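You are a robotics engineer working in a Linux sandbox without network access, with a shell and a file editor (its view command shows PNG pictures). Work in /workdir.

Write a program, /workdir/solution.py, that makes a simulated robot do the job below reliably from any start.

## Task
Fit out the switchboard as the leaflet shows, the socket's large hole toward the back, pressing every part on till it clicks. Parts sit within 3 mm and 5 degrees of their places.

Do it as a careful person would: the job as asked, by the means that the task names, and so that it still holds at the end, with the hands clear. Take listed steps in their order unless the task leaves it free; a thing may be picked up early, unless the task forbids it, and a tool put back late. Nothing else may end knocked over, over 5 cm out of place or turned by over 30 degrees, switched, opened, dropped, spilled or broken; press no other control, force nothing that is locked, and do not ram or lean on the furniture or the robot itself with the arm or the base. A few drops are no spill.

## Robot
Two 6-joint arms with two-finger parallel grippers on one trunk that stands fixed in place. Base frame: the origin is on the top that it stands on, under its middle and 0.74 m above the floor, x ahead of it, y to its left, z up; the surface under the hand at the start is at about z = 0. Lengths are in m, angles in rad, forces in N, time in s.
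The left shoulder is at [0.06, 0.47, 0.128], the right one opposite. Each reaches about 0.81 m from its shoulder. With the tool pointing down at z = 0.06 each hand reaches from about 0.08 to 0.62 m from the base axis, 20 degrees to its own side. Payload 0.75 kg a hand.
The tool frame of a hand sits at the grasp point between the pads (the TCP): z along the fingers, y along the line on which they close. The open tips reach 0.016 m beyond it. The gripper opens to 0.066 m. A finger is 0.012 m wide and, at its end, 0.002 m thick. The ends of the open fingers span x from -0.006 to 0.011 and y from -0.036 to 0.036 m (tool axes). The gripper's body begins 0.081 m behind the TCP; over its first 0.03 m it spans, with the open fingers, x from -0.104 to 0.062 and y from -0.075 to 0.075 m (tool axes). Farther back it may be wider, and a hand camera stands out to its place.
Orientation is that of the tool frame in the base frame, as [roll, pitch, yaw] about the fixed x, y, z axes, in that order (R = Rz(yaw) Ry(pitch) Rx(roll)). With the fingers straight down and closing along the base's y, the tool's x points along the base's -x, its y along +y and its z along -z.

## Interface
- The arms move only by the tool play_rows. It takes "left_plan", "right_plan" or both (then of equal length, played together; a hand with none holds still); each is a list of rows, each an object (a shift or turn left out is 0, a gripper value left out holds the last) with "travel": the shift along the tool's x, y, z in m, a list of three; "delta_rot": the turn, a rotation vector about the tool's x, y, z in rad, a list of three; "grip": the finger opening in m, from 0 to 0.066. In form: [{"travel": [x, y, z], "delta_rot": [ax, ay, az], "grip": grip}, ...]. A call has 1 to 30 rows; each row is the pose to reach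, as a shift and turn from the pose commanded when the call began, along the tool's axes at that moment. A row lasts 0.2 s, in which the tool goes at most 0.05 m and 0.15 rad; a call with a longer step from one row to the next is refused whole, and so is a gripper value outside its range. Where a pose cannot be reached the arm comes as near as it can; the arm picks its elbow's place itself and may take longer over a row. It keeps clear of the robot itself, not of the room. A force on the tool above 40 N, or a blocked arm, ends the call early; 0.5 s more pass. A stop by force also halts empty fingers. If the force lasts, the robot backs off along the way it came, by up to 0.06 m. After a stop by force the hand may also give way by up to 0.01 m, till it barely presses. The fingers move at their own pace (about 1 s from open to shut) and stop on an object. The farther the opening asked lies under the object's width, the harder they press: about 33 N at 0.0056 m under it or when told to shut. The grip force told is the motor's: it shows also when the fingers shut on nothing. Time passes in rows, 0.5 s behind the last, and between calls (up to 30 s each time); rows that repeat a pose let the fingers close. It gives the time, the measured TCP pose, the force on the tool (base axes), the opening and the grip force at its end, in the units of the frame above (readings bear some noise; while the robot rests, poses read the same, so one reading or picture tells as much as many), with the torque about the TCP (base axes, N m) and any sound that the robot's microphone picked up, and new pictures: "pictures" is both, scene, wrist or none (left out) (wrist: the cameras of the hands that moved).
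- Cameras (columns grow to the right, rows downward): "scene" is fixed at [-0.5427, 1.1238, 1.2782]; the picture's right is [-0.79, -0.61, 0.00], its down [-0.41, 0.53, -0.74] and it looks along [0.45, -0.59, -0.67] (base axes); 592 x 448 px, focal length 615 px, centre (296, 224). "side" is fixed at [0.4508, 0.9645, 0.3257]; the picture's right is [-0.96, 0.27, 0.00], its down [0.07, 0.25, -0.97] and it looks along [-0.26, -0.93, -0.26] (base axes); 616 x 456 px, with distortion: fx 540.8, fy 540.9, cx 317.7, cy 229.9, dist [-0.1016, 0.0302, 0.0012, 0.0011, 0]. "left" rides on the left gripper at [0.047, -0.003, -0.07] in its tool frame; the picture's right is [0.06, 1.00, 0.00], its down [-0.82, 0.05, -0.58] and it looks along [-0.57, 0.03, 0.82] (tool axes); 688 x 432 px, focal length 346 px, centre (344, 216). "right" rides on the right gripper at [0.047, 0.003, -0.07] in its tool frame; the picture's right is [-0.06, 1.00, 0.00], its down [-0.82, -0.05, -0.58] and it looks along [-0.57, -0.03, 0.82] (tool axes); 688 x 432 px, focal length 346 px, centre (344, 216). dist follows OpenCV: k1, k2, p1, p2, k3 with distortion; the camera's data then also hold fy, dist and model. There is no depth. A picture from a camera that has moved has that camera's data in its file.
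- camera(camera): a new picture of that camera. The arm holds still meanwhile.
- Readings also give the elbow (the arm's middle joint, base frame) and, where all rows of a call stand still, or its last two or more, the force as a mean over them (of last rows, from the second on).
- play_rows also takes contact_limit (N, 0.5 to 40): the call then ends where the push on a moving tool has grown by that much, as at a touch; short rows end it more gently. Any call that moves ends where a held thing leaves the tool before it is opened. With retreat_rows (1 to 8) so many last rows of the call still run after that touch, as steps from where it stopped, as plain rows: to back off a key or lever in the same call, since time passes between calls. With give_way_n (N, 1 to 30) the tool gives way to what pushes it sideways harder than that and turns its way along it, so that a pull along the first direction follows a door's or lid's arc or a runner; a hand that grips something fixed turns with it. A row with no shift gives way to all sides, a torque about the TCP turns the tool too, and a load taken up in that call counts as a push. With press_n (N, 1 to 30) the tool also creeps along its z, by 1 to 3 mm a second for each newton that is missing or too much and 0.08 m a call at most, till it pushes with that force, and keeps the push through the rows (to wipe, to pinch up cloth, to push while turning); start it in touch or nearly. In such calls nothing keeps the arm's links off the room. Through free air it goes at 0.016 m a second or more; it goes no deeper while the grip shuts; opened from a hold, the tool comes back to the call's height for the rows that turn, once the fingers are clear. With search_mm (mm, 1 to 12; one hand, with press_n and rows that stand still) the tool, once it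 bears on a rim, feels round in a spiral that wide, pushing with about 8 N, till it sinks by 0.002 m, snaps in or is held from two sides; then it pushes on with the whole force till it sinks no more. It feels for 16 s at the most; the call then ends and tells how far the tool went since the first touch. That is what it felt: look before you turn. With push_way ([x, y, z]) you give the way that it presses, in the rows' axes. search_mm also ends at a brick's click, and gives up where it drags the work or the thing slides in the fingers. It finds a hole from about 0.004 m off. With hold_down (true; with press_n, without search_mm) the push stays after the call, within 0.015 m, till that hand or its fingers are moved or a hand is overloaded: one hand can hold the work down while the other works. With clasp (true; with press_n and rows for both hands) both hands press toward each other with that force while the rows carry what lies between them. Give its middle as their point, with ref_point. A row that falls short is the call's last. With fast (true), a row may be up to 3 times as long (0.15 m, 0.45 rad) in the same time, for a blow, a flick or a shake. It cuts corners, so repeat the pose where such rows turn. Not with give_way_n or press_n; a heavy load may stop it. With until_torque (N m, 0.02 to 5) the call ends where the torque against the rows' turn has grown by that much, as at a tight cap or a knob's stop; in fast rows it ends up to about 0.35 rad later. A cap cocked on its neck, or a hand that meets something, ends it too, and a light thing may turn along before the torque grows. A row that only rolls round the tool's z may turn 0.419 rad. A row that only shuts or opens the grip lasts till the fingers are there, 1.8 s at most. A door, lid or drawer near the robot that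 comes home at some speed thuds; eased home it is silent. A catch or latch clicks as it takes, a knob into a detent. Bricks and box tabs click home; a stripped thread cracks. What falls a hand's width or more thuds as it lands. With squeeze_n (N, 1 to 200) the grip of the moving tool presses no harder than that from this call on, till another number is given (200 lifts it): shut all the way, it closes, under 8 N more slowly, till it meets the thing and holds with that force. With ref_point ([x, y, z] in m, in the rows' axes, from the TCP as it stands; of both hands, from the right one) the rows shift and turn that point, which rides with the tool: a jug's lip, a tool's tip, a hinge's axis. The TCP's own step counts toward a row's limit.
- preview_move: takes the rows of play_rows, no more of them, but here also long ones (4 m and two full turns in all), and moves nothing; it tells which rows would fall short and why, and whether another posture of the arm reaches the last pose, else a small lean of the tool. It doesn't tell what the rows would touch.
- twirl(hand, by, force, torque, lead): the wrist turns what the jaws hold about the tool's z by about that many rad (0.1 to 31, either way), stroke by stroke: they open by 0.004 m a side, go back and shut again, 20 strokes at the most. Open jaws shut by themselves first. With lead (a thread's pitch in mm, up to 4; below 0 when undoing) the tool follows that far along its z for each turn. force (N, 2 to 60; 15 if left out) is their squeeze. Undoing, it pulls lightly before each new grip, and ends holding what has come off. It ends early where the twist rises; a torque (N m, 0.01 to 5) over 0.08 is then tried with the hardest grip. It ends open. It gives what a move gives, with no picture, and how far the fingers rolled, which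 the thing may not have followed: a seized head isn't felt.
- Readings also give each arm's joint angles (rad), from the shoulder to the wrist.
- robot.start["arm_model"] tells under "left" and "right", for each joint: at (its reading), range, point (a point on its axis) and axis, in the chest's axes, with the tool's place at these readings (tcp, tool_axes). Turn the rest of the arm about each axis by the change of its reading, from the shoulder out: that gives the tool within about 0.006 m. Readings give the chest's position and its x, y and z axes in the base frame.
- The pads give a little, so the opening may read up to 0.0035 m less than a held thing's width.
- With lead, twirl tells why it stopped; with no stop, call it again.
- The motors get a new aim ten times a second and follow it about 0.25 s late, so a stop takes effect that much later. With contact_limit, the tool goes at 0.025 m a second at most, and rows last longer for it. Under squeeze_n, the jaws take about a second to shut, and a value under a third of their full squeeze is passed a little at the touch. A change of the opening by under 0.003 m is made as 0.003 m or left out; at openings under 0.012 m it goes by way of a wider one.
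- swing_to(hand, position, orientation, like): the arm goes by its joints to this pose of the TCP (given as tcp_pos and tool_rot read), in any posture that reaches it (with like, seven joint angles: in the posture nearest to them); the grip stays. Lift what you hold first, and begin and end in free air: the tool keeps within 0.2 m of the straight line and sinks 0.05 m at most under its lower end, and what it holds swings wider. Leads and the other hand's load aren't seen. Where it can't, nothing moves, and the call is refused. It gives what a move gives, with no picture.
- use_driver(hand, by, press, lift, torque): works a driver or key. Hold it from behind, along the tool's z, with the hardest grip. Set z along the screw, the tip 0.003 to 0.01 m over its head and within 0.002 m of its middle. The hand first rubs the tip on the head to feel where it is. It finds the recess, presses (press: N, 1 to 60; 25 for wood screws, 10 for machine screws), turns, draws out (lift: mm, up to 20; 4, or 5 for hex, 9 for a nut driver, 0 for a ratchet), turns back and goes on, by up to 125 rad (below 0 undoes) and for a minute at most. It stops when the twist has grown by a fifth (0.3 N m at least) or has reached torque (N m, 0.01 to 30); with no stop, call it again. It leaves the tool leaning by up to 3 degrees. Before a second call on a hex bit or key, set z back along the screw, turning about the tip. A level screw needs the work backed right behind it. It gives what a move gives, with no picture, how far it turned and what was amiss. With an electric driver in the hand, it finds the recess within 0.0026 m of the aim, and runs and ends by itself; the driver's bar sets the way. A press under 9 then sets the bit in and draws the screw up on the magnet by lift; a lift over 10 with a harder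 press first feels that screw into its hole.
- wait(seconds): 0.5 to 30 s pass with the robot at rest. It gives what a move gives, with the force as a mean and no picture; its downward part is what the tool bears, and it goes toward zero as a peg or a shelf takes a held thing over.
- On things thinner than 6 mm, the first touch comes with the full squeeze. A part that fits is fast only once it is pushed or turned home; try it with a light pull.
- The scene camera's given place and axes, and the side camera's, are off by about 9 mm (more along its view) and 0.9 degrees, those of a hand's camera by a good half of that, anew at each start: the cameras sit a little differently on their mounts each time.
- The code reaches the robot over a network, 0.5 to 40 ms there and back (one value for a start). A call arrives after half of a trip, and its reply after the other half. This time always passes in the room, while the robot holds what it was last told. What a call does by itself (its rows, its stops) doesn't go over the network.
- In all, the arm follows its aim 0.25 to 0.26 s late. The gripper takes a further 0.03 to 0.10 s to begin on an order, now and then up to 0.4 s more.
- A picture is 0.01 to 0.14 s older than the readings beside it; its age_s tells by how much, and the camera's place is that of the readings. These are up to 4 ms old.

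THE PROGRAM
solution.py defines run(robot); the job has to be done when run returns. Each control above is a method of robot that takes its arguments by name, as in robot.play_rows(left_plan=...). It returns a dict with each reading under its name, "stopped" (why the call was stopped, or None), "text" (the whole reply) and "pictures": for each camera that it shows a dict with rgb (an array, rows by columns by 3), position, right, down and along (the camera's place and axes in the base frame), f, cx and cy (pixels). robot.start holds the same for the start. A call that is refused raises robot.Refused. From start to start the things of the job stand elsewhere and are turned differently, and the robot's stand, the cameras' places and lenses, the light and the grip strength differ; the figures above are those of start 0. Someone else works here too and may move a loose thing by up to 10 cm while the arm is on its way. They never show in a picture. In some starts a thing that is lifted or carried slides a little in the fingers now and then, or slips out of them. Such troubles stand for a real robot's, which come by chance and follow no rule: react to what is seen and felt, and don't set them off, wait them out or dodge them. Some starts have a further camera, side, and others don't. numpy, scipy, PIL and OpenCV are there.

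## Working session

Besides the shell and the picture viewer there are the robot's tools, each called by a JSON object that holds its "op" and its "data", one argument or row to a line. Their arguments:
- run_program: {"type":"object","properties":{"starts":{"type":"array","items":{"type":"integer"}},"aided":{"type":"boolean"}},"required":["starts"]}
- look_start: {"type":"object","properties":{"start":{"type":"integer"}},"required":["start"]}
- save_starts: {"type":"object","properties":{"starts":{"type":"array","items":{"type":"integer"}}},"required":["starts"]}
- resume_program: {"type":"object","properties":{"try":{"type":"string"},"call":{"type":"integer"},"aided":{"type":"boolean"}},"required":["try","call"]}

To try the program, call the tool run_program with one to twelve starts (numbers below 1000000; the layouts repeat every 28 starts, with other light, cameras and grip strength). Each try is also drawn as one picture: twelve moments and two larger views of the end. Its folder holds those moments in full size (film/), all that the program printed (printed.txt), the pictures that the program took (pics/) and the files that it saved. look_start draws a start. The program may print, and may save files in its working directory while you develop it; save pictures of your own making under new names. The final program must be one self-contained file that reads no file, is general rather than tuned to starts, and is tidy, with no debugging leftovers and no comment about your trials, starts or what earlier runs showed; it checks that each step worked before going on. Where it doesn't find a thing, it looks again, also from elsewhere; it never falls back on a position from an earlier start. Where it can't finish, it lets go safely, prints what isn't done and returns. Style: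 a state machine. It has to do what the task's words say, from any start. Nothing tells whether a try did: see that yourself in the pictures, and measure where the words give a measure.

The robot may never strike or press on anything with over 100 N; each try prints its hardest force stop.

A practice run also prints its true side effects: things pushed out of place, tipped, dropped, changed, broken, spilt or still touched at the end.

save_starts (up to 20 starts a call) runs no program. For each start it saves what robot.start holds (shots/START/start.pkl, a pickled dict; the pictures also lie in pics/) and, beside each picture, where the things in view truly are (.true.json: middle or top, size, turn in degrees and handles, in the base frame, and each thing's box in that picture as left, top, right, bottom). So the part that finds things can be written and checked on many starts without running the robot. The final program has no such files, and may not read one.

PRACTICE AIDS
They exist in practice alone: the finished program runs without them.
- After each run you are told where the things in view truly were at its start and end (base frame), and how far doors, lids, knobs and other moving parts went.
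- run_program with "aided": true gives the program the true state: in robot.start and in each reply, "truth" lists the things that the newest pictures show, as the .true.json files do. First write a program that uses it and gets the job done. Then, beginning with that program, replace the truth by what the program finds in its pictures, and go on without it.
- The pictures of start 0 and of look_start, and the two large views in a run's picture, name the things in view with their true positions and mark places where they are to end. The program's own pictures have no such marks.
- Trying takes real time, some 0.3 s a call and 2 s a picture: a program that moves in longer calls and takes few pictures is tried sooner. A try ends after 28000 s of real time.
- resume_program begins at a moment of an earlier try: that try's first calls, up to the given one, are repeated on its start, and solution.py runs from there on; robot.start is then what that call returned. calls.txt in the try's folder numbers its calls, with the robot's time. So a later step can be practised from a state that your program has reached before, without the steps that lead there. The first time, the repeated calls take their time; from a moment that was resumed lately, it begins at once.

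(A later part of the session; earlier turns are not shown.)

```bash
cd /workdir/dev; cat src/30_view.py src/35_search.py
```

```text
# ---------------------------------------------------------------- seeing

def log_colour(rgb):
    r, g, b = np.log(rgb + 12).transpose(2, 0, 1)
    return np.dstack([r - g, b - g, g])


def colour_cast(pictures):
    """How a camera's colours differ from COLOURS, told by the table top."""
    pixels = np.vstack([log_colour(cv2.blur(p['rgb'].astype(np.float32), (3, 3)))[::4, ::4].reshape(-1, 3)
                        for p in pictures])
    table = np.array(COLOURS['table'][0])
    found = table
    for width in (0.12, 0.08, 0.05):
        near = (abs(pixels - found) < (width, width, 0.5)).all(1)
        if near.sum() > 100:
            found = np.median(pixels[near], axis=0)
    return (found - table - (0, 0, 0.15)).astype(np.float32)


class View:
    """One picture of a hand camera, and where that camera was."""

    def __init__(self, picture, camera, cast):
        self.rgb = picture['rgb'].astype(np.float32)
        self.focal = picture['f']
        self.centre = np.array([picture['cx'], picture['cy']]) - 0.5
        self.camera, self.cast = camera, cast
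        self.blind = np.zeros(self.rgb.shape[:2], np.uint8)
        self.screens = []   # shapes, with their poses, that may hide what is looked for

    def pixels(self, points):
        local = carry(inv(self.camera), points)
        return local[..., :2] / np.maximum(local[..., 2:], 1) * self.focal + self.centre

    def ray(self, pixel):
        return self.camera[:3, :3] @ np.r_[(np.asarray(pixel) - self.centre) / self.focal, 1]

    def point_at(self, pixel, height):
        ray = self.ray(pixel)
        return self.camera[:3, 3] + ray * (height - self.camera[2, 3]) / min(ray[2], -1e-3)

    def sees(self, pixels):
        at = pixels.round().astype(int)
        seen = ((at > 3) & (at < np.array(self.blind.shape[::-1]) - 4)).all(1)
        seen[seen] = self.blind[at[seen, 1], at[seen, 0]] == 0
        return seen

    def cover(self, points, margin=3):
        """Leaves out the part of the picture that the hull of these points takes."""
        hull = cv2.convexHull(np.clip(self.pixels(points), -9999, 9999).round().astype(np.int32))
        cv2.fillConvexPoly(self.blind, hull, 1)
        cv2.polylines(self.blind, [hull], True, 1, 2 * margin + 1)

    def cover_shape(self, shape, T):
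        for corners, _, _ in shape.pieces:
            self.cover(carry(T, corners))

    @cached_property
    def likeness(self):
        """For each colour a map, from 0 to 1, of how well the pixels agree with it."""
        colour = log_colour(cv2.GaussianBlur(self.rgb, (0, 0), 0.7)) - self.cast
        maps = []
        for mean, spread in COLOURS.values():
            off = (colour - np.float32(mean)) / np.float32(spread)
            maps.append(1 / (1 + (np.einsum('ijk,ijk->ij', off, off) / 7) ** 3))
        return np.array(maps)

    @cached_property
    def ground(self):
        return self.likeness[:2].max(0)

    @cached_property
    def lines(self):
        """The picture's edges, one pixel wide and weighed by their steepness."""
        light = (np.sqrt(cv2.GaussianBlur(self.rgb, (0, 0), 0.8) + 20) * 200).astype(np.int16)
        dx, dy = (cv2.Sobel(light, cv2.CV_16S, *order) for order in ((1, 0), (0, 1)))
        steep = np.hypot(dx, dy).max(2)
        return (cv2.Canny(dx, dy, 150, 300, L2gradient=True) > 0) * steep ** 2 / (steep ** 2 + 300 ** 2)

    def paint(self, shape, T, corner, size, scale=1.0):
        """Draws a shape into a window of the picture: colour numbers, 0 where it isn't."""
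        canvas = np.zeros(size[::-1], np.uint8)
        eye = carry(inv(T), self.camera[:3, 3])[2]
        points = ((self.pixels(carry(T, shape.corners)) - corner + 0.5) * scale - 0.5) * 16
        points = np.clip(points, -1e5, 1e5).astype(np.int32)
        layers, first = [], 0
        for corners, colour, flat in shape.pieces:
            low, high = corners[0, 2], corners[-1, 2]
            if not flat or eye > high:
                layers.append((-max(low - eye, eye - high, 0), first, len(corners), colour))
            first += len(corners)
        for _, first, count, colour in sorted(layers):
            hull = cv2.convexHull(points[first:first + count])
            cv2.fillConvexPoly(canvas, hull, colour, shift=4)
        return canvas


def edge_spots(shape, T, view, pitch=3.0):
    """Spots on the outline and the marks that the view should show: their places, their edges'
    outward normals in the picture, and their colours."""
    a, b, face1, face2, bevel, colour, flat = shape.edges
    local = inv(view.camera) @ T
    eye = inv(local)[:3, 3]
    front1, front2 = ((eye - a) * face1).sum(1) > 0, ((eye - a) * face2).sum(1) > 0
    length = np.linalg.norm(view.pixels(carry(T, a)) - view.pixels(carry(T, b)), axis=1)
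    count = np.where(np.where(flat, front1, front1 != front2), np.clip(length // pitch, 1, 150), 0).astype(int)
    out = unit(np.cross(b - a, a - eye))
    out *= np.sign((out * (face2 + face1 * ~flat[:, None])).sum(1))[:, None]
    edge = np.repeat(np.arange(len(a)), count)
    along = (np.arange(len(edge)) - np.repeat(count.cumsum() - count, count) + 0.5) / count[edge]
    points = (a + bevel[:, None] * out)[edge] + (b - a)[edge] * along[:, None]
    pixels, normals = view.pixels(carry(T, points)), unit((out @ local[:3, :3].T)[edge, :2])
    keep = view.sees(pixels) & ((count[edge] < 5) | (np.minimum(along, 1 - along) * length[edge] > 2.5))
    for screen, place in view.screens:
        keep[keep] = ~screen.hides(carry(inv(place) @ T, points[keep]), carry(inv(place), view.camera[:3, 3]))
    if shape.pieces:
        keep[keep] = ~shape.hides(points[keep], eye)
        column, row = (pixels + 3 * normals)[keep].round().astype(int).T
        keep[keep] = view.paint(shape, T, 0, view.blind.shape[::-1])[row, column] != colour[edge[keep]]
    return carry(T, points[keep]), normals[keep], colour[edge[keep]]


def explained(shape, T, view):
    """How many pixels of the picture's edges lie on the shape's visible edges, inner ones included."""
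    a, b, face1, face2, bevel, _, flat = shape.edges
    eye = carry(inv(T), view.camera[:3, 3])
    front1, front2, bend = ((eye - a) * face1).sum(1) > 0, ((eye - a) * face2).sum(1) > 0, (face1 * face2).sum(1)
    front = np.where(flat, front1, (front1 != front2) | front1 & (bend < 0.5))
    corner = a + (bevel / (1 + bend))[:, None] * (face1 + face2)
    points = np.vstack([np.linspace(start, start + way, int(3 * np.linalg.norm(way)) + 1)
                        for start, way in zip(corner[front], (b - a)[front])])
    pixels = view.pixels(carry(T, points[~shape.hides(points, eye)]))
    columns, rows = pixels[view.sees(pixels)].round().astype(int).T
    drawn = np.zeros_like(view.blind)
    drawn[rows, columns] = 1
    return (view.lines * cv2.dilate(drawn, np.ones((3, 3)))).sum()


def edge_evidence(shape, T, views, reach, pitch=3.0):
    """For each edge spot: how it moves across its edge as the shape moves; and, every half pixel
    across the edge, how steeply the picture changes and how well the colours there suit this edge."""
    steps = np.arange(-reach - 2, reach + 2.1, 0.5)
    evidence = [(np.zeros((0, 6)), *np.zeros((2, 0, len(steps) - 8)))]
    for view in views:
        points, normals, colours = edge_spots(shape, T, view, pitch)
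        if not len(points):
            continue
        local = carry(inv(view.camera), points)
        way = np.c_[normals, -(normals * local[:, :2]).sum(1) / local[:, 2]] * view.focal / local[:, 2:]
        way = way @ view.camera[:3, :3].T
        line = (view.pixels(points)[:, None] + steps[:, None] * normals[:, None]).astype(np.float32)
        aside = (normals[:, None, ::-1] * (1, -1)).astype(np.float32)
        profile = sum(cv2.remap(view.rgb, line + k * aside, None, cv2.INTER_LINEAR, borderMode=cv2.BORDER_REPLICATE)
                      for k in (-1, 0, 1)) / 3
        slope = np.linalg.norm(profile[:, 5:-3] - profile[:, 3:-5], axis=2) / np.sqrt(profile[:, 4:-4].mean(2) / 100 + 0.2)
        at = np.clip(line.round().astype(int), 0, np.array(view.blind.shape[::-1]) - 1)
        like = view.likeness[colours[:, None], at[..., 1], at[..., 0]]
        evidence.append((np.c_[way, np.cross(points - T[:3, 3], way)], slope, like[:, :-8] * (1 - 0.7 * like[:, 8:])))
    return [np.vstack(column) for column in zip(*evidence)]


def seek_edges(shape, T, views, stiffness, reach):
    """Poses near T at which most edge spots fall on edges, looked for by random tries; from one to
    the next, colour counts less."""
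    motion, slope, like = edge_evidence(shape, T, views, reach, 5)
    if len(motion) < 8:
        return
    motion, slope, like = (column[::len(motion) // 150 + 1] for column in (motion, slope, like))
    random = np.random.default_rng(0)
    for trust in (0.9, 0.7, 0.4, 0.0):
        suits, best = slope / (slope + 12) * (1 - trust + trust * like), np.zeros((1, 6))
        for width in (reach / 2, reach / 5, reach / 10 + 0.5, 1.0):
            spread = np.linalg.cholesky(np.linalg.inv(stiffness + motion.T @ motion / len(motion) / width ** 2 * 3))
            tries = np.vstack([best, np.repeat(best, 1600 // len(best), 0) + random.normal(size=(1600, 6)) @ spread.T])
            blur = 0.4 * width + 0.6
            soft = cv2.GaussianBlur(cv2.dilate(suits, np.ones((1, 2 * int(blur) + 1))), (4 * int(blur) + 1, 1), blur)
            at = np.clip((tries @ motion.T + reach) * 2 + 0.5, 0, 4 * reach).astype(int)
            scores = soft[np.arange(len(motion)), at].mean(1) - 0.004 * ((tries @ stiffness) * tries).sum(1)
            best = tries[np.argsort(-scores)[:20]]
        yield moved(T, best[0, :3], best[0, 3:])


def settle_on_edges(shape, T, views, stiffness, prior):
    """Draws a shape onto the nearest edges. Gives a score, the pose and the share of edges met."""
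    steps = np.arange(-5, 5.1, 0.5)
    for spread in (2, 1.5, 1, 1):
        motion, slope, like = edge_evidence(shape, T, views, 6)
        if len(motion) < 12:
            return -1.0, prior, 0.0
        peaks = (slope[:, 2:-2] >= slope[:, 3:-1]) & (slope[:, 2:-2] > slope[:, 1:-3])
        score = peaks * (slope / (slope + 12) * (0.12 + like))[:, 2:-2] * np.exp(-0.5 * (steps / spread) ** 2)
        rows, best = np.arange(len(score)), score.argmax(1)
        before, peak, after = (slope[rows, best + k] for k in (0, 2, 4))
        offset = steps[best] + np.clip((before - after) / (2 * (before - 2 * peak + after) - 1e-6), -0.5, 0.5)
        clear, step = (score.max(1) > 0.003) * peak ** 2 / (peak ** 2 + 64), np.zeros(6)
        for _ in range(4):
            weighted = motion.T * clear / (1 + ((offset - motion @ step) / (0.6 * spread)) ** 2)
            step = np.linalg.solve(stiffness + weighted @ motion, stiffness @ gap(T, prior) + weighted @ offset)
        T = moved(T, step[:3], step[3:])
    met, strayed = clear * (abs(offset - motion @ step) < 0.9), gap(prior, T)
    return np.mean(met * (0.6 + 0.4 * like[rows, best + 2])) - 0.004 * strayed @ stiffness @ strayed, T, met.mean()


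def edge_fits(shape, T, views, leeway, reach=12, axes=np.eye(3)):
    """Ways to move a shape onto its edges in the views; they may be up to `reach` pixels away. The
    leeway (mm and degrees, in the given axes) holds it back."""
    scaled = np.kron(np.eye(2), axes) / (np.array(leeway) * (1, 1, 1, DEG, DEG, DEG))
    stiffness = scaled @ scaled.T
    starts = [T, *seek_edges(shape, T, views, stiffness, reach)]
    return [settle_on_edges(shape, start, views, stiffness, T) for start in starts]


def fit_edges(*args):
    """The best of these: the pose, and the share of edges met."""
    return max(edge_fits(*args), key=lambda fit: fit[0])[1:]


class Window:
    """A shrunken part of a view in which painted shapes are compared with the colours seen."""

    def __init__(self, view, point, radius, pixels_per_mm=0.8, slide=np.inf):
        self.view, self.slide = view, slide
        per_mm = view.focal / max(carry(inv(view.camera), point)[2], 50)
        self.shrink = max(1, round(per_mm / pixels_per_mm))
        self.side = 2 * int(radius * per_mm * 1.15 / self.shrink)
        self.corner = (view.pixels(point) - self.side * self.shrink / 2).round()
        self.per_mm = per_mm / self.shrink
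        self.seen = self._cut(1 - view.blind.astype(np.float32))
        self.ground = self._cut(view.ground)
        self.gains = {}

    def _cut(self, image):
        full = self.side * self.shrink
        part = cv2.warpAffine(image, np.c_[np.eye(2), -self.corner], (full, full), flags=cv2.INTER_NEAREST)
        return cv2.resize(part, (self.side, self.side), interpolation=cv2.INTER_AREA)

    def gain(self, colour):
        """What a pixel earns if it is painted this colour (0: if it borders on the shape)."""
        if colour not in self.gains:
            if colour:
                like = self._cut(self.view.likeness[colour])
                self.gains[colour] = (1.6 * like - 0.6 - 0.6 * self.ground) * self.seen
            else:
                self.gains[colour] = 0.5 * (self.ground - 1) * self.seen
        return self.gains[colour]

    def match(self, shape, T):
        """Slides the painted shape over the window. Gives the score (mm2), its share of the best
        possible one, and the pose moved to where it fits."""
        view = self.view
        canvas = view.paint(shape, T, self.corner, (self.side, self.side), 1 / self.shrink)
        border = cv2.dilate(canvas, np.ones((5, 5))) > 0
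        x, y, w, h = cv2.boundingRect(border.astype(np.uint8))
        if not w:
            return -np.inf, 0.0, T
        canvas, border = canvas[y:y + h, x:x + w], border[y:y + h, x:x + w]
        scores = sum(cv2.matchTemplate(self.gain(colour), ((canvas == colour) & border).astype(np.float32), cv2.TM_CCORR)
                     for colour in np.unique(canvas))
        middle = carry(T, shape.middle)
        centred = self.side / 2 - (view.pixels(middle) - self.corner) / self.shrink + (x, y)
        rows, columns = np.ogrid[:scores.shape[0], :scores.shape[1]]
        astray = np.hypot(columns - centred[0], rows - centred[1]) - self.slide * self.per_mm
        _, score, _, at = cv2.minMaxLoc(scores - 100 * np.maximum(astray, 0))
        there = view.point_at(view.pixels(middle) + (np.array(at) - (x, y)) * self.shrink, middle[2])
        return score / self.per_mm ** 2, score / np.count_nonzero(canvas), moved(T, there - middle)


def nudge(window, shape, T, steps, axes=(X, Y, Z)):
    """Turns a shape about its middle, step by step, as long as it matches the window better."""
    best = window.match(shape, T)
    for step, axis in itertools.product(steps, axes):
        for sign in (1, -1):
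            spin = pose(shape.middle) @ turn(axis * step * sign) @ pose(-shape.middle)
            tried = window.match(shape, best[2] @ spin)
            if tried[0] > best[0]:
                best = tried
                break
    return best


def find_box(view, guess, shape):
    """The box's pose in a view, searched for widely round the guess; None if it isn't seen."""
    window = Window(view, guess[:3, 3], 260, 0.4)
    tries = [window.match(shape, moved(guess, Z * rise, Z * yaw * DEG))
             for yaw in range(-40, 41, 5) for rise in (-20, 0, 20)]
    best, best_met = None, 0.55
    for _, _, T in sorted(tries, key=lambda found: -found[0])[:4]:
        T = nudge(window, shape, T, (4 * DEG, 2 * DEG))[2]
        T = fit_edges(shape, T, [view], (20, 20, 20, 5, 5, 5), 16)[0]
        for pockets in (0, -1, 1):
            found, met = fit_edges(shape, T @ pose(X * pockets * PITCH), [view], (9, 9, 9, 3, 3, 3), 6)
            if met > best_met:
                best, best_met = found, met
        if best_met > 0.75:
            break
    log('   find_box %.2f' % best_met)  # dev
    return best


@dataclass(eq=False)
class Sighting:
    kind: str
    T: np.ndarray
    score: float      # how well its colours fit, in mm2
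    share: float      # and as a share of the best possible
    met: float = 0.0  # the share of its edges met in a near view
    failures: int = 0   # tries to pick it up

    @property
    def middle(self):
        return carry(self.T, SHAPES[self.kind].middle)


KEY_COLOURS = {'main': 'red', 'switch': 'white', 'bell': 'white', 'neon': 'black', 'base': 'black', 'regulator': 'grey',
               'socket': 'ivory', 'knob': 'black', 'carrier': 'white', 'frame': 'gold'}


@cache
def rests(kind):
    """A part's axes when it stands upright, and when it lies on a side, on its face, on an end."""
    side, end = np.radians((90, 90) if kind in ('knob', 'carrier', 'frame') else (84, 77))
    return [np.eye(3), rot(Y * side), rot(Y * np.pi), rot(X * end)][:1 if kind == 'frame' else 4]


def ways_to_lie(kinds, fallen):
    """Each kind with the ways in which it is looked for; one that has fallen may lie in any way."""
    return [(kind, rest) for kind in sorted(set(kinds)) for rest in rests(kind)[:4 if kind in fallen else 2]]


def laid(kind, rest, yaw, point):
    """A part's pose with its middle over a point on the ground."""
    shape, R = SHAPES[kind], rot(Z * yaw * DEG) @ rest
    return pose(point - np.r_[R[:2] @ shape.middle, (shape.corners @ R[2]).min()], R)


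def resting_poses(kind, rest, point):
    """The same at all headings that look different."""
    last = 360 if abs(rest[2, 2]) < 0.9 or kind == 'socket' else 1 if kind == 'knob' else 180
    return [laid(kind, rest, yaw, point) for yaw in range(0, last, 6 if kind == 'frame' else 18)]


def explanations(view, point, ways, slide, expected=None):
    """The best ways to explain by its colours what the view shows round a point on the ground."""
    tries, windows = [], {}
    for kind, rest in ways:
        large = kind == 'frame'
        if large not in windows:
            windows[large] = Window(view, point + Z * 12, *((150, 0.6, 3 * slide) if large else (48, 0.8, slide)))
        window = windows[large]
        if (window.gain(PALETTE.index(KEY_COLOURS[kind])) > 0.3).sum() >= 80 * window.per_mm ** 2:
            matches = (window.match(SHAPES[kind], T) for T in resting_poses(kind, rest, point))
            tries.append((*max(matches, key=lambda match: match[0]), kind))
    found = []
    for rank, (_, _, T, kind) in enumerate(sorted(tries, key=lambda match: -match[0])):
        if rank < 3 or kind == expected:
            steps = np.array((3, 1.5) if kind == 'frame' else (12, 8, 4)) * DEG
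            score, share, T = nudge(windows[kind == 'frame'], SHAPES[kind], T, steps)
            found.append(Sighting(kind, T, score, share))
    return sorted(found, key=lambda part: -part.score)


def spots(view, weight, blur, level):
    """The points on the ground under the peaks of a map of the picture, highest first."""
    small = cv2.resize(weight * (view.blind == 0), None, fx=0.5, fy=0.5, interpolation=cv2.INTER_AREA)
    sigma = blur * view.focal / view.camera[2, 3] / 2
    smooth = cv2.GaussianBlur(small, (0, 0), sigma, borderType=cv2.BORDER_CONSTANT)
    rows, columns = np.nonzero((smooth == ndimage.maximum_filter(smooth, int(3 * sigma) + 1)) & (smooth > level))
    order = np.argsort(-smooth[rows, columns])
    return [view.point_at((2 * columns[k], 2 * rows[k]), 15) - Z * 12 for k in order]


def find_parts(view, ways, within):
    """The loose parts that a view shows at points that pass the test `within`. Each clear find is
    left out of the view, so that its neighbours stand out."""
    found, tried, blind = [], [], view.blind.copy()
    gold = view.likeness[PALETTE.index('gold')]
    for large, weight, blur, level in [(True, gold, 30, 0.06)] + 2 * [(False, (1 - view.ground) * (1 - 0.7 * gold), 7, 0.5)]:
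        for point in spots(view, weight, blur, level):
            if not within(point) or not large and any(apart(point, other) < 12 for other in tried):
                continue
            tried += [] if large else [point]
            for part in explanations(view, point, [way for way in ways if (way[0] == 'frame') == large], 30)[:1]:
                if part.share > 0.25 and within(part.middle):
                    found.append(part)
                    if part.share > 0.5 or large and part.share > 0.35:
                        view.cover_shape(SHAPES[part.kind], part.T)
    view.blind = blind
    return distinct(found)


def same_thing(a, b):
    if a.kind == b.kind == 'frame':
        return (abs(carry(inv(a.T), b.middle)[:2]) < (140, 45)).all()
    return 'frame' not in (a.kind, b.kind) and apart(a.middle, b.middle) < 20


def distinct(sightings):
    """Of several sightings of one thing, the best."""
    kept = []
    for one in sorted(sightings, key=lambda part: -part.score):
        if not any(same_thing(other, one) for other in kept):
            kept.append(one)
    return kept


def spun(T, angle):
    return T @ turn(Z * angle)


def settled(part):
    """The pose that a part has if it lies flat on level ground; None if it is far from any such."""
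    for rest, way in itertools.product(rests(part.kind), (1, -1)):
        up = part.T[:3, :3] @ (rest[2] * (way, way, 1))
        if up[2] > np.cos(28 * DEG):
            axes = rot(unit(np.cross(up, Z)) * np.arccos(min(up[2], 1))) @ part.T[:3, :3]
            return pose(part.middle, axes) @ pose(-SHAPES[part.kind].middle)
    return None


def refine(view, part):
    """A part's likely poses, fitted to its edges in a near view, each with its merit."""
    shape = SHAPES[part.kind]
    window = Window(view, part.middle, 110 if part.kind == 'frame' else 40, 1.5, 4)
    for T in (spun(part.T, k * np.pi / 2) for k in range({'socket': 4, 'regulator': 2}.get(part.kind, 1))):
        fits = [(1.0, fit) for fit in edge_fits(shape, T, [view], (4, 4, 4, 10, 10, 6), 16)]
        flat = settled(Sighting(part.kind, T, 0, 0))
        if flat is not None:
            fits += [(1.15, fit) for fit in edge_fits(shape, flat, [view], (3, 3, 3, 0.3, 0.3, 5))]
        for weight, (_, T, met) in fits:
            score, share, _ = window.match(shape, T)
            if met > 0.45 and share > 0.12:
                yield weight * score * met * explained(shape, T, view) ** 0.7, Sighting(part.kind, T, score, share, met)


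def examine(view, point, ways, expected):
    """What a near view shows at a point, judged by both colours and edges; None if nothing fits."""
    fits = [(merit * (1.1 if part.kind == expected else 1), part)
            for rough in explanations(view, point, ways, 16, expected) if rough.share > 0.1
            for merit, part in refine(view, rough)]
    log('   examine', *{p.kind + ' t%.0f' % round(tilt(p.T) / DEG, -1): '%s t%.0f %.0f %.2f;' % (p.kind, tilt(p.T) / DEG, m, p.met) for m, p in sorted(fits, key=lambda f: f[0])[-25:]}.values())  # dev
    return max(fits, key=lambda fit: fit[0], default=(0, None))[1]


def find_strays(view, kind, points):
    """The likeliest poses, each with its merit, for a part that has fallen near one of these points."""
    ways = ways_to_lie([kind], [kind])
    rough = distinct([part for point in points for part in explanations(view, point, ways, 30)])
    return [fit for part in rough[:4] for fit in refine(view, part)]


def askew(change, axes):
    """Whether a turn is one that parallel pads, closing along the second of these axes, would not allow."""
    return np.linalg.norm(np.cross(change[3:], axes[:, 1])) > 4 * DEG


def find_held(view, shape, T, axes, doubt):
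    """A part in the fingers: its pose, and the share of its edges met. It is taken to be within some
    mm (doubt) of T, and square to the pads, unless it clearly isn't."""
    def merit(fit):
        change = gap(T, fit[1])
        stayed = 1 / (1 + (np.linalg.norm(change[:3]) / doubt) ** 4)
        return explained(shape, fit[1], view) * fit[2] * (1 + stayed * (0.15 + 0.2 / (1 + np.linalg.norm(change[3:] / DEG) ** 2)))

    starts = [(moved(T, spin=axes[:, 1] * pitch * DEG), free) for pitch, free in ((0, 0.12), (0, 4), (-12, 4), (12, 4))]
    fits = [fit for start, free in starts for fit in edge_fits(shape, start, [view], (2, 0.4, 1.5, 0.25, free, 0.25), 14, axes)]
    fits += [fit for fit in edge_fits(shape, T, [view], (3, 2, 3, 8, 8, 8), 20, axes) if askew(gap(T, fit[1]), axes)]
    return max(fits, key=merit)[1:]


def recognise(view, kind, T):
    """Which of the parts of this size the view shows at T, and whether it is turned against T."""
    window = Window(view, carry(T, SHAPES[kind].middle), SHAPES[kind].size.max(), 1.5, 1)
    ways = [(other, quarters) for other in SHAPES if (SHAPES[other].size[:2] == SHAPES[kind].size[:2]).all()
            for quarters in range(4 if other == 'socket' else 1)]
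    return max(ways, key=lambda way: window.match(SHAPES[way[0]], spun(T, way[1] * np.pi / 2))[0] + 50 * (way == (kind, 0)))
```

```bash
cd /workdir/dev; cat src/40_model.py src/50_arm.py
```

```text
# ---------------------------------------------------------------- the arm's geometry

LINKS = ((-Z, (0, 0, 0)), (Y, (60, 0, 300)), (Y, (0, 0, 300)), (-Z, (0, 0, 0)), (Y, (0, 0, 0)), (-Z, (0, 0, 200)))
WIDE = 66.0   # the gripper's full opening
TIP = 16.8    # how far the fingertips reach beyond the TCP
# Three edges of a finger in the tool frame, y counted from the finger's inner face, and their outward side.
FINGER_EDGES = (((6.03, -0.11, 16.84), (-1.6, -0.17, 16.77), (0, -1, 1)),
                ((8.32, 2.18, 16.0), (15.56, 17.92, -20.0), (1, 0, 1)),
                ((-1.6, -0.17, 16.77), (-22.38, 5.67, -40.0), (0, -1, 0)))
GRIP_MOTOR = np.array([-106.0, 0, -122])   # its far end, in the tool frame
HAND_BODY = np.vstack([lattice((*low, 12), (*high, 12), pitch) for low, high, pitch in (
    ((-24, -75, -105), (24, 75, -60), 25), ((-106, -28, -150), (-20, 28, -95), 30),
    ((20, -25, -110), (64, 25, -72), 25), ((-35, -35, -230), (35, 35, -140), 45))])


def link_frames(shoulder, q):
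    """The frames of the six joints and of the tool."""
    frames, T = [], pose(shoulder)
    for (axis, link), angle in zip(LINKS, q):
        frames.append(T @ turn(axis * angle))
        T = frames[-1] @ pose(link)
    return frames + [T]


def joints_for(shoulder, T):
    """The joint angles, elbow up, for a tool pose; None if it is out of reach."""
    x, y, z = (T[:3, 3] - 200 * T[:3, 2] - shoulder).tolist()
    out, upper, bend = math.hypot(x, y), math.hypot(60, 300), math.atan2(60, 300)
    cosine = (upper ** 2 + out ** 2 + z ** 2 - 300 ** 2) / (2 * upper * math.hypot(out, z))
    if abs(cosine) > 1:
        return None
    way, lean = math.atan2(y, x), math.atan2(out, z) - math.acos(cosine)
    fore = math.atan2(out - upper * math.sin(lean), z - upper * math.cos(lean))
    a, b, c, d = math.cos(way), math.sin(way), math.cos(fore), math.sin(fore)
    R = np.dot(((a * c, b * c, -d), (-b, a, 0), (a * d, b * d, c)), T[:3, :3]).tolist()
    return np.array([-way, lean - bend, fore - lean + bend, -math.atan2(R[1][2], R[0][2]),
                     math.acos(min(max(R[2][2], -1), 1)), -math.atan2(R[2][1], -R[2][0])])


def gravity_torques(q):
    """Roughly what the arm's own weight puts on each joint, in N m."""
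    frames = link_frames((0, 0, 0), q)
    at = np.array([T[:3, 3] for T in frames]) / 1000
    masses = (((at[1] + at[2]) / 2, 0.8, 2), ((at[2] + at[4]) / 2, 0.7, 3), (0.55 * at[4] + 0.45 * at[6], 0.7, 6))
    axes = np.array([T[:3, :3] @ axis for T, (axis, _) in zip(frames, LINKS)])
    return sum(9.81 * kg * (np.cross(Z, centre - at[:6]) * axes).sum(1) * (np.arange(6) < joints)
               for centre, kg, joints in masses)


def finger_edges(opening):
    return [(np.array(a) * (1, side, 1) + Y * side * opening / 2, np.array(b) * (1, side, 1) + Y * side * opening / 2,
             np.array(out) * (1, side, 1)) for side in (-1, 1) for a, b, out in FINGER_EDGES]


def cover_fingers(view, tool, opening):
    finger = ((8.5, 0, 17), (-2, -0.3, 17), (-26, 6.5, -50), (8.5, 3, 17), (15.6, 18, -20), (0, 40, -40))
    behind = ((15.6, 18, -20), (-26, 6.5, -50), (15.6, 120, -20), (-26, 120, -50))
    for side, outline in itertools.product((-1, 1), (finger, behind)):
        view.cover(carry(tool, np.array(outline) * (1, side, 1) + Y * side * opening / 2))


def find_mount(pictures, openings, mount, cast):
    """The camera's true pose on the hand, told by where the pictures show the fingers."""
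    views = [View(picture, np.eye(4), cast) for picture in pictures]
    fingers, tool = Shape(), inv(mount)
    for a, b, out in finger_edges(np.mean(openings)):
        a, b = carry(tool, np.array([a, b]))
        fingers.lines.append((a, b, unit(-a), tool[:3, :3] @ out, 0.0, 'black', True))
    points, normals, _ = edge_spots(fingers, np.eye(4), views[0], 12)
    shifts = np.array(list(itertools.product(np.arange(-15, 15.1), np.arange(-15, 15.1), range(-24, 25, 3))))
    pixels = views[0].pixels(points + shifts[:, None])
    light = np.log(np.mean([cv2.blur(view.rgb.max(2), (3, 3)) for view in views], axis=0) + 12)
    inside, outside = (ndimage.map_coordinates(light, (pixels + k * normals).T[::-1], order=0, mode='nearest')
                       for k in (-4, 4))
    T = pose(shifts[np.clip(outside - inside, -1, 0.8).sum(0).argmax()])
    T, met = fit_edges(fingers, T, views, (5, 5, 5, 0.6, 0.6, 0.6), 8)
    return mount @ inv(T), met


USUAL_ERRORS = np.array([0, 0, 0, 0, 0, 0, 0.3, 2.5, 4]) / 1000


def misreading(q, errors):
    """How far the joints truly are from their readings: errors[:6], and a sag of errors[6:] per N m."""
    return errors[:6] + np.r_[0, errors[6:9], errors[8], 0] * gravity_torques(q)


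def true_tool(shoulder, q, errors):
    return link_frames(shoulder, q + misreading(q, errors))[-1]


def find_joint_errors(shoulders, sightings):
    """Each arm's errors under which all sightings (arm's number, joint angles, box in the tool frame)
    show one level box. Gives them with the worst disagreement left; above 3 it is not to be trusted."""
    spread = np.array([20, 10, 15, 50, 30, 40, 1, 2, 2]) / 1000

    def misses(x):
        box, errors = pose((x[0], x[1], BOX_HEIGHT), rot(Z * x[2])), x[3:].reshape(-1, 9)
        seen = np.array([gap(box, true_tool(shoulders[k], q, errors[k]) @ T) for k, q, T in sightings])
        return np.r_[(seen * (1, 1, 1, 150, 150, 150)).ravel() / 0.4, ((errors - USUAL_ERRORS) / spread).ravel()]

    k, q, T = sightings[0]
    first = true_tool(shoulders[k], q, USUAL_ERRORS) @ T
    fit = least_squares(misses, np.r_[first[:2, 3], heading(first), np.tile(USUAL_ERRORS, len(shoulders))], x_scale='jac')
    return fit.x[3:].reshape(-1, 9), abs(fit.fun).max() / 2


@cache
def hand_points(opening):
    """Points all over the hand, in the tool frame; a fourth column holds the margin that each needs."""
    points = []
    for z in (TIP, 12, 6, -2, -10, -20, -32, -45):
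        back, front, thick, margin = (np.interp(z, (-45, -20, TIP), values) for values in
                                      ((-24, -15, -1.6), (24, 15.6, 7.5), (28, 18, 2.4), (8, 4, 0)))
        for x, y in lattice((back, opening / 2), (front, opening / 2 + thick), 12):
            points += [(x, y, z, margin), (x, -y, z, margin)]
    return np.vstack([points, HAND_BODY])


# ---------------------------------------------------------------- one arm

class Trouble(Exception):
    """A step did not work out."""


def down(yaw, pitch=0.0):
    """Tool axes with the fingers down; a pitch turns the hand camera toward straight down."""
    return rot(Z * yaw) @ rot(Y * (np.pi + pitch))


GIVE = np.array([3, 2.9, 3.2, 9, 9, 70]) / 1000   # how far each joint yields to 1 N m


def joint_lag(q):
    """How far a command has to lead each joint to hold it, and how much more to move it."""
    torque = gravity_torques(q)
    return (-np.array([0, 2.9, 3.2, 5, 5, 0]) * torque / 1000,
            np.array([2.5, 3.5 + 1.75 * abs(torque[1]), 8.5, 4, 5, 3.5]) / 1000)


class Arm:
    """Moves one arm to true poses in spite of its misreading, sagging and sticking joints.
    It keeps the joint angles as read (q) and as commanded (aim)."""

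    def __init__(self, robot, name):
        start = robot.start
        self.robot, self.name = robot, name
        self.shoulder = (np.array(start['arm_model'][name]['point'][1]) + start['chest position']) * 1000
        self.side = 1 if name == 'left' else -1
        self.errors = USUAL_ERRORS
        self.clicked = False
        self.note(start)
        self.aim = self.q
        picture = start['pictures'][name]
        axes = Rotation.from_matrix(np.array([picture[key] for key in ('right', 'down', 'along')]).T).as_matrix()
        self.mount = inv(self.as_read(self.q)) @ pose(np.array(picture['position']) * 1000, axes)
        self.cast = colour_cast([picture])

    def note(self, reply):
        axes = Rotation.from_euler('xyz', reply[self.name + '_tool_rot']).as_matrix()
        q = joints_for(self.shoulder, pose(np.array(reply[self.name + '_tcp_pos']) * 1000, axes))
        self.q = self.q if q is None else q
        self.opening = reply[self.name + '_opening'] * 1000
        self.force = np.array(reply[self.name + '_wrist_force'])
        self.clicked |= any(sound in str(reply.get('heard')) for sound in ('snap', 'click'))
        if reply.get('heard'): log('   heard', reply['heard'])  # dev

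    def as_read(self, q):
        return link_frames(self.shoulder, q)[-1]

    def tool_at(self, q):
        return true_tool(self.shoulder, q, self.errors)

    @property
    def tool(self):
        return self.tool_at(self.q)

    def bearing(self, point):
        return np.arctan2(point[1] - self.shoulder[1], point[0] - self.shoulder[0])

    def room(self, q):
        """How far a posture is from the joints' limits, from swinging the elbow out beside the robot,
        and from folding the gripper's motor against the upper arm."""
        q, fold = q.tolist(), 1
        overhang = -300 * math.sin(q[1]) * math.sin(q[0]) * self.side + 46 * abs(math.cos(q[0]))
        if q[2] > 2.1 and abs(q[5]) > 1.2:
            frames = link_frames(self.shoulder, q)
            fold = (np.hypot(*carry(inv(frames[1]) @ frames[-1], GRIP_MOTOR)[:2]) - 172) / 300
        return min((128 - overhang) / 150, fold, 2 * (1.2 - q[1]), (q[2] - 0.35) / 2, 1.9 - abs(q[3]),
                   q[4] - 0.3, 2.18 - q[4], 3.0 - abs(q[5]))

    def room_at(self, T, opening=None):
        """The same for a tool pose; the hand also has to stay off the arm's foot."""
        q = joints_for(self.shoulder, T)
        if q is None:
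            return -1
        q, foot = q - self.errors[:6], 1
        if apart(T[:, 3], self.shoulder) < 250:
            hand = carry(self.as_read(q), hand_points(round(opening or self.opening))[:, :3])
            x, y, z = (hand - (*self.shoulder[:2], 60)).T
            foot = (np.hypot(np.maximum(np.hypot(x, y) - 68, 0), z).min() - 46) / 150
        return min(self.room(q), foot)

    def above(self, T, height):
        """A pose straight over T; beside the arm's foot, back along the fingers instead."""
        return moved(T, height * (-T[:3, 2] if apart(T[:, 3], self.shoulder) < 185 else Z))

    def joints(self, T):
        """The joint readings at which the tool truly is at T."""
        if self.room_at(T) < -0.02:
            raise Trouble(f'the {self.name} arm does not reach there')
        q = joints_for(self.shoulder, T)
        return q - misreading(q, self.errors)

    def drawn_in(self, q, share):
        """A posture on the way from q to one with the hand upright, high and at an easy distance."""
        easy = joints_for(self.shoulder, pose(self.shoulder + (300, 0, 110), down(0)))
        return q + share * (np.r_[q[0], easy[1:5], q[5]] - q)

    def route(self, start, end, pace=30):
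        """Joint angles from start to end, about `pace` mm apart, the tool's height changing evenly."""
        first, last = self.as_read(start), self.as_read(end)
        swing = abs(end - start)
        count = int(max(swing @ (600, 600, 500, 200, 200, 0) / 50, np.linalg.norm(gap(first, last)[:3]) / pace,
                        (swing[[0, 3, 4, 5]].sum() + abs((end - start)[1:3].sum())) / 0.125)) + 1
        steps = []
        for share in np.arange(1, count + 1) / count:
            q = start + (end - start) * share
            T = self.as_read(q)
            T[2, 3] = first[2, 3] + (last[2, 3] - first[2, 3]) * share
            level = joints_for(self.shoulder, T)
            steps.append(q if level is None or level[2] < 0.35 or self.room(level) < min(self.room(q), 0) else level)
        return steps

    def play(self, aims, grip=None):
        """Commands these joint angles, with rows in between where they lie far apart."""
        poses = [self.as_read(self.aim)]
        for aim in aims:
            step = gap(poses[-1], self.as_read(aim))
            count = int(max(np.linalg.norm(step[:3]) / 48, np.linalg.norm(step[3:]) / 0.145)) + 1
            poses += [moved(poses[-1], *(step * (k + 1) / count).reshape(2, 3)) for k in range(count)]
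        fingers = {} if grip is None else {'grip': min(grip, WIDE) / 1000}
        for first in range(0, len(poses) - 1, 30):
            steps = [inv(poses[first]) @ T for T in poses[first + 1:first + 31]]
            rows = [{'travel': (T[:3, 3] / 1000).tolist(), 'delta_rot': rotvec(T[:3, :3]).tolist(), **fingers}
                    for T in steps]
            reply = self.robot.play_rows(**{self.name + '_plan': rows})
            self.note(reply)
            if reply['stopped'] or 'out of reach' in reply['text']:
                log('   STOP', reply['stopped'], reply['text'][:400])  # dev
                self.aim = self.q
                raise Trouble(f'the {self.name} arm was stopped')
        self.aim = aims[-1]

    def follow(self, path, grip=None):
        """Leads the joints along a path, each command ahead of it by what the joint lags."""
        hold, slip = joint_lag(self.q)
        aims, reached, lead = [], self.q, np.clip(self.aim - self.q - hold, -2 * slip, 2 * slip)
        for q in path:
            hold, slip = joint_lag(q)
            way = np.sign(q - reached) * (abs(q - reached) > 0.0012)
            stiff = (way * lead > slip) & (abs(q - self.q) < 0.015)
            lead, reached = np.where((way == 0) | stiff, lead, way * slip), np.where(way == 0, reached, q)
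            aims.append(reached + hold + lead)
        before = (self.q, self.aim)  # dev
        self.play(aims + aims[-1:], grip)
        moves(self.name, *before, path, aims, self.q)  # dev

    def go(self, T, within=np.inf, pace=30, grip=None):
        """Moves the tool to a pose nearby, and corrects it a few times if it isn't within so many mm."""
        for _ in range(4):
            self.follow(self.route(self.q, self.joints(T), pace), grip)
            miss = gap(self.tool, T)
            if np.linalg.norm(miss * (1, 1, 0.4, 0, 0, 0)) < within:
                break

    def rise(self, height, pace=15):
        """Up as far as the arm can, by that much at most."""
        for share in (1, 0.75, 0.5, 0.25):
            if self.room_at(self.above(self.tool, height * share)) > -0.02:
                return self.go(self.above(self.tool, height * share), pace=pace)

    def bear_down(self, T, force):
        """Leads the tool down to T, and loads the joints so that it pushes straight down with so many N."""
        q = self.joints(T)
        *frames, tool = link_frames(self.shoulder, q)
        torque = np.array([np.cross(tool[:3, 3] - frame[:3, 3], -Z * force / 1000) @ frame[:3, :3] @ axis
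                           for frame, (axis, _) in zip(frames, LINKS)])
        hold, slip = joint_lag(q)
        way = np.clip((self.joints(moved(T, -Z)) - q) / 0.0006, -1, 1)
        self.play([q + hold + way * slip + GIVE * torque] * 2)

    def relax(self):
        self.play([self.q + joint_lag(self.q)[0]] * 2)

    def grip(self, opening):
        self.play([self.aim] * 2, opening)

    def reset_aim(self):
        """Makes the commanded pose known again; the hand has to be in free air."""
        aim = self.q + joint_lag(self.q)[0]
        T = self.as_read(aim)
        self.note(self.robot.swing_to(hand=self.name, position=(T[:3, 3] / 1000).tolist(),
                                      orientation=Rotation.from_matrix(T[:3, :3]).as_euler('xyz').tolist()))
        self.aim = aim

    def picture(self):
        return self.robot.camera(camera=self.name)['pictures'][self.name]

    def view(self):
        view = View(self.picture(), self.tool @ self.mount, self.cast)
        cover_fingers(view, self.tool, self.opening)
        return view

    def viewpoints(self, point, distance, yaw, pitch):
        """Tool poses whose camera has a point at that distance, clear of the fingers; the nearest
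        to the given yaw and pitch first."""
        changes = itertools.product(range(-180, 180, 15), range(-40, 41, 5))
        for more_yaw, more_pitch in sorted(changes, key=lambda c: np.hypot(c[0] / 3, c[1])):
            axes = down(yaw + more_yaw * DEG, pitch + more_pitch * DEG)
            T = pose(point - axes @ (self.mount[:3, 3] + distance * (rot(-Y * 18 * DEG) @ Z)), axes)
            if self.room_at(T) > 0.03:
                yield T
```

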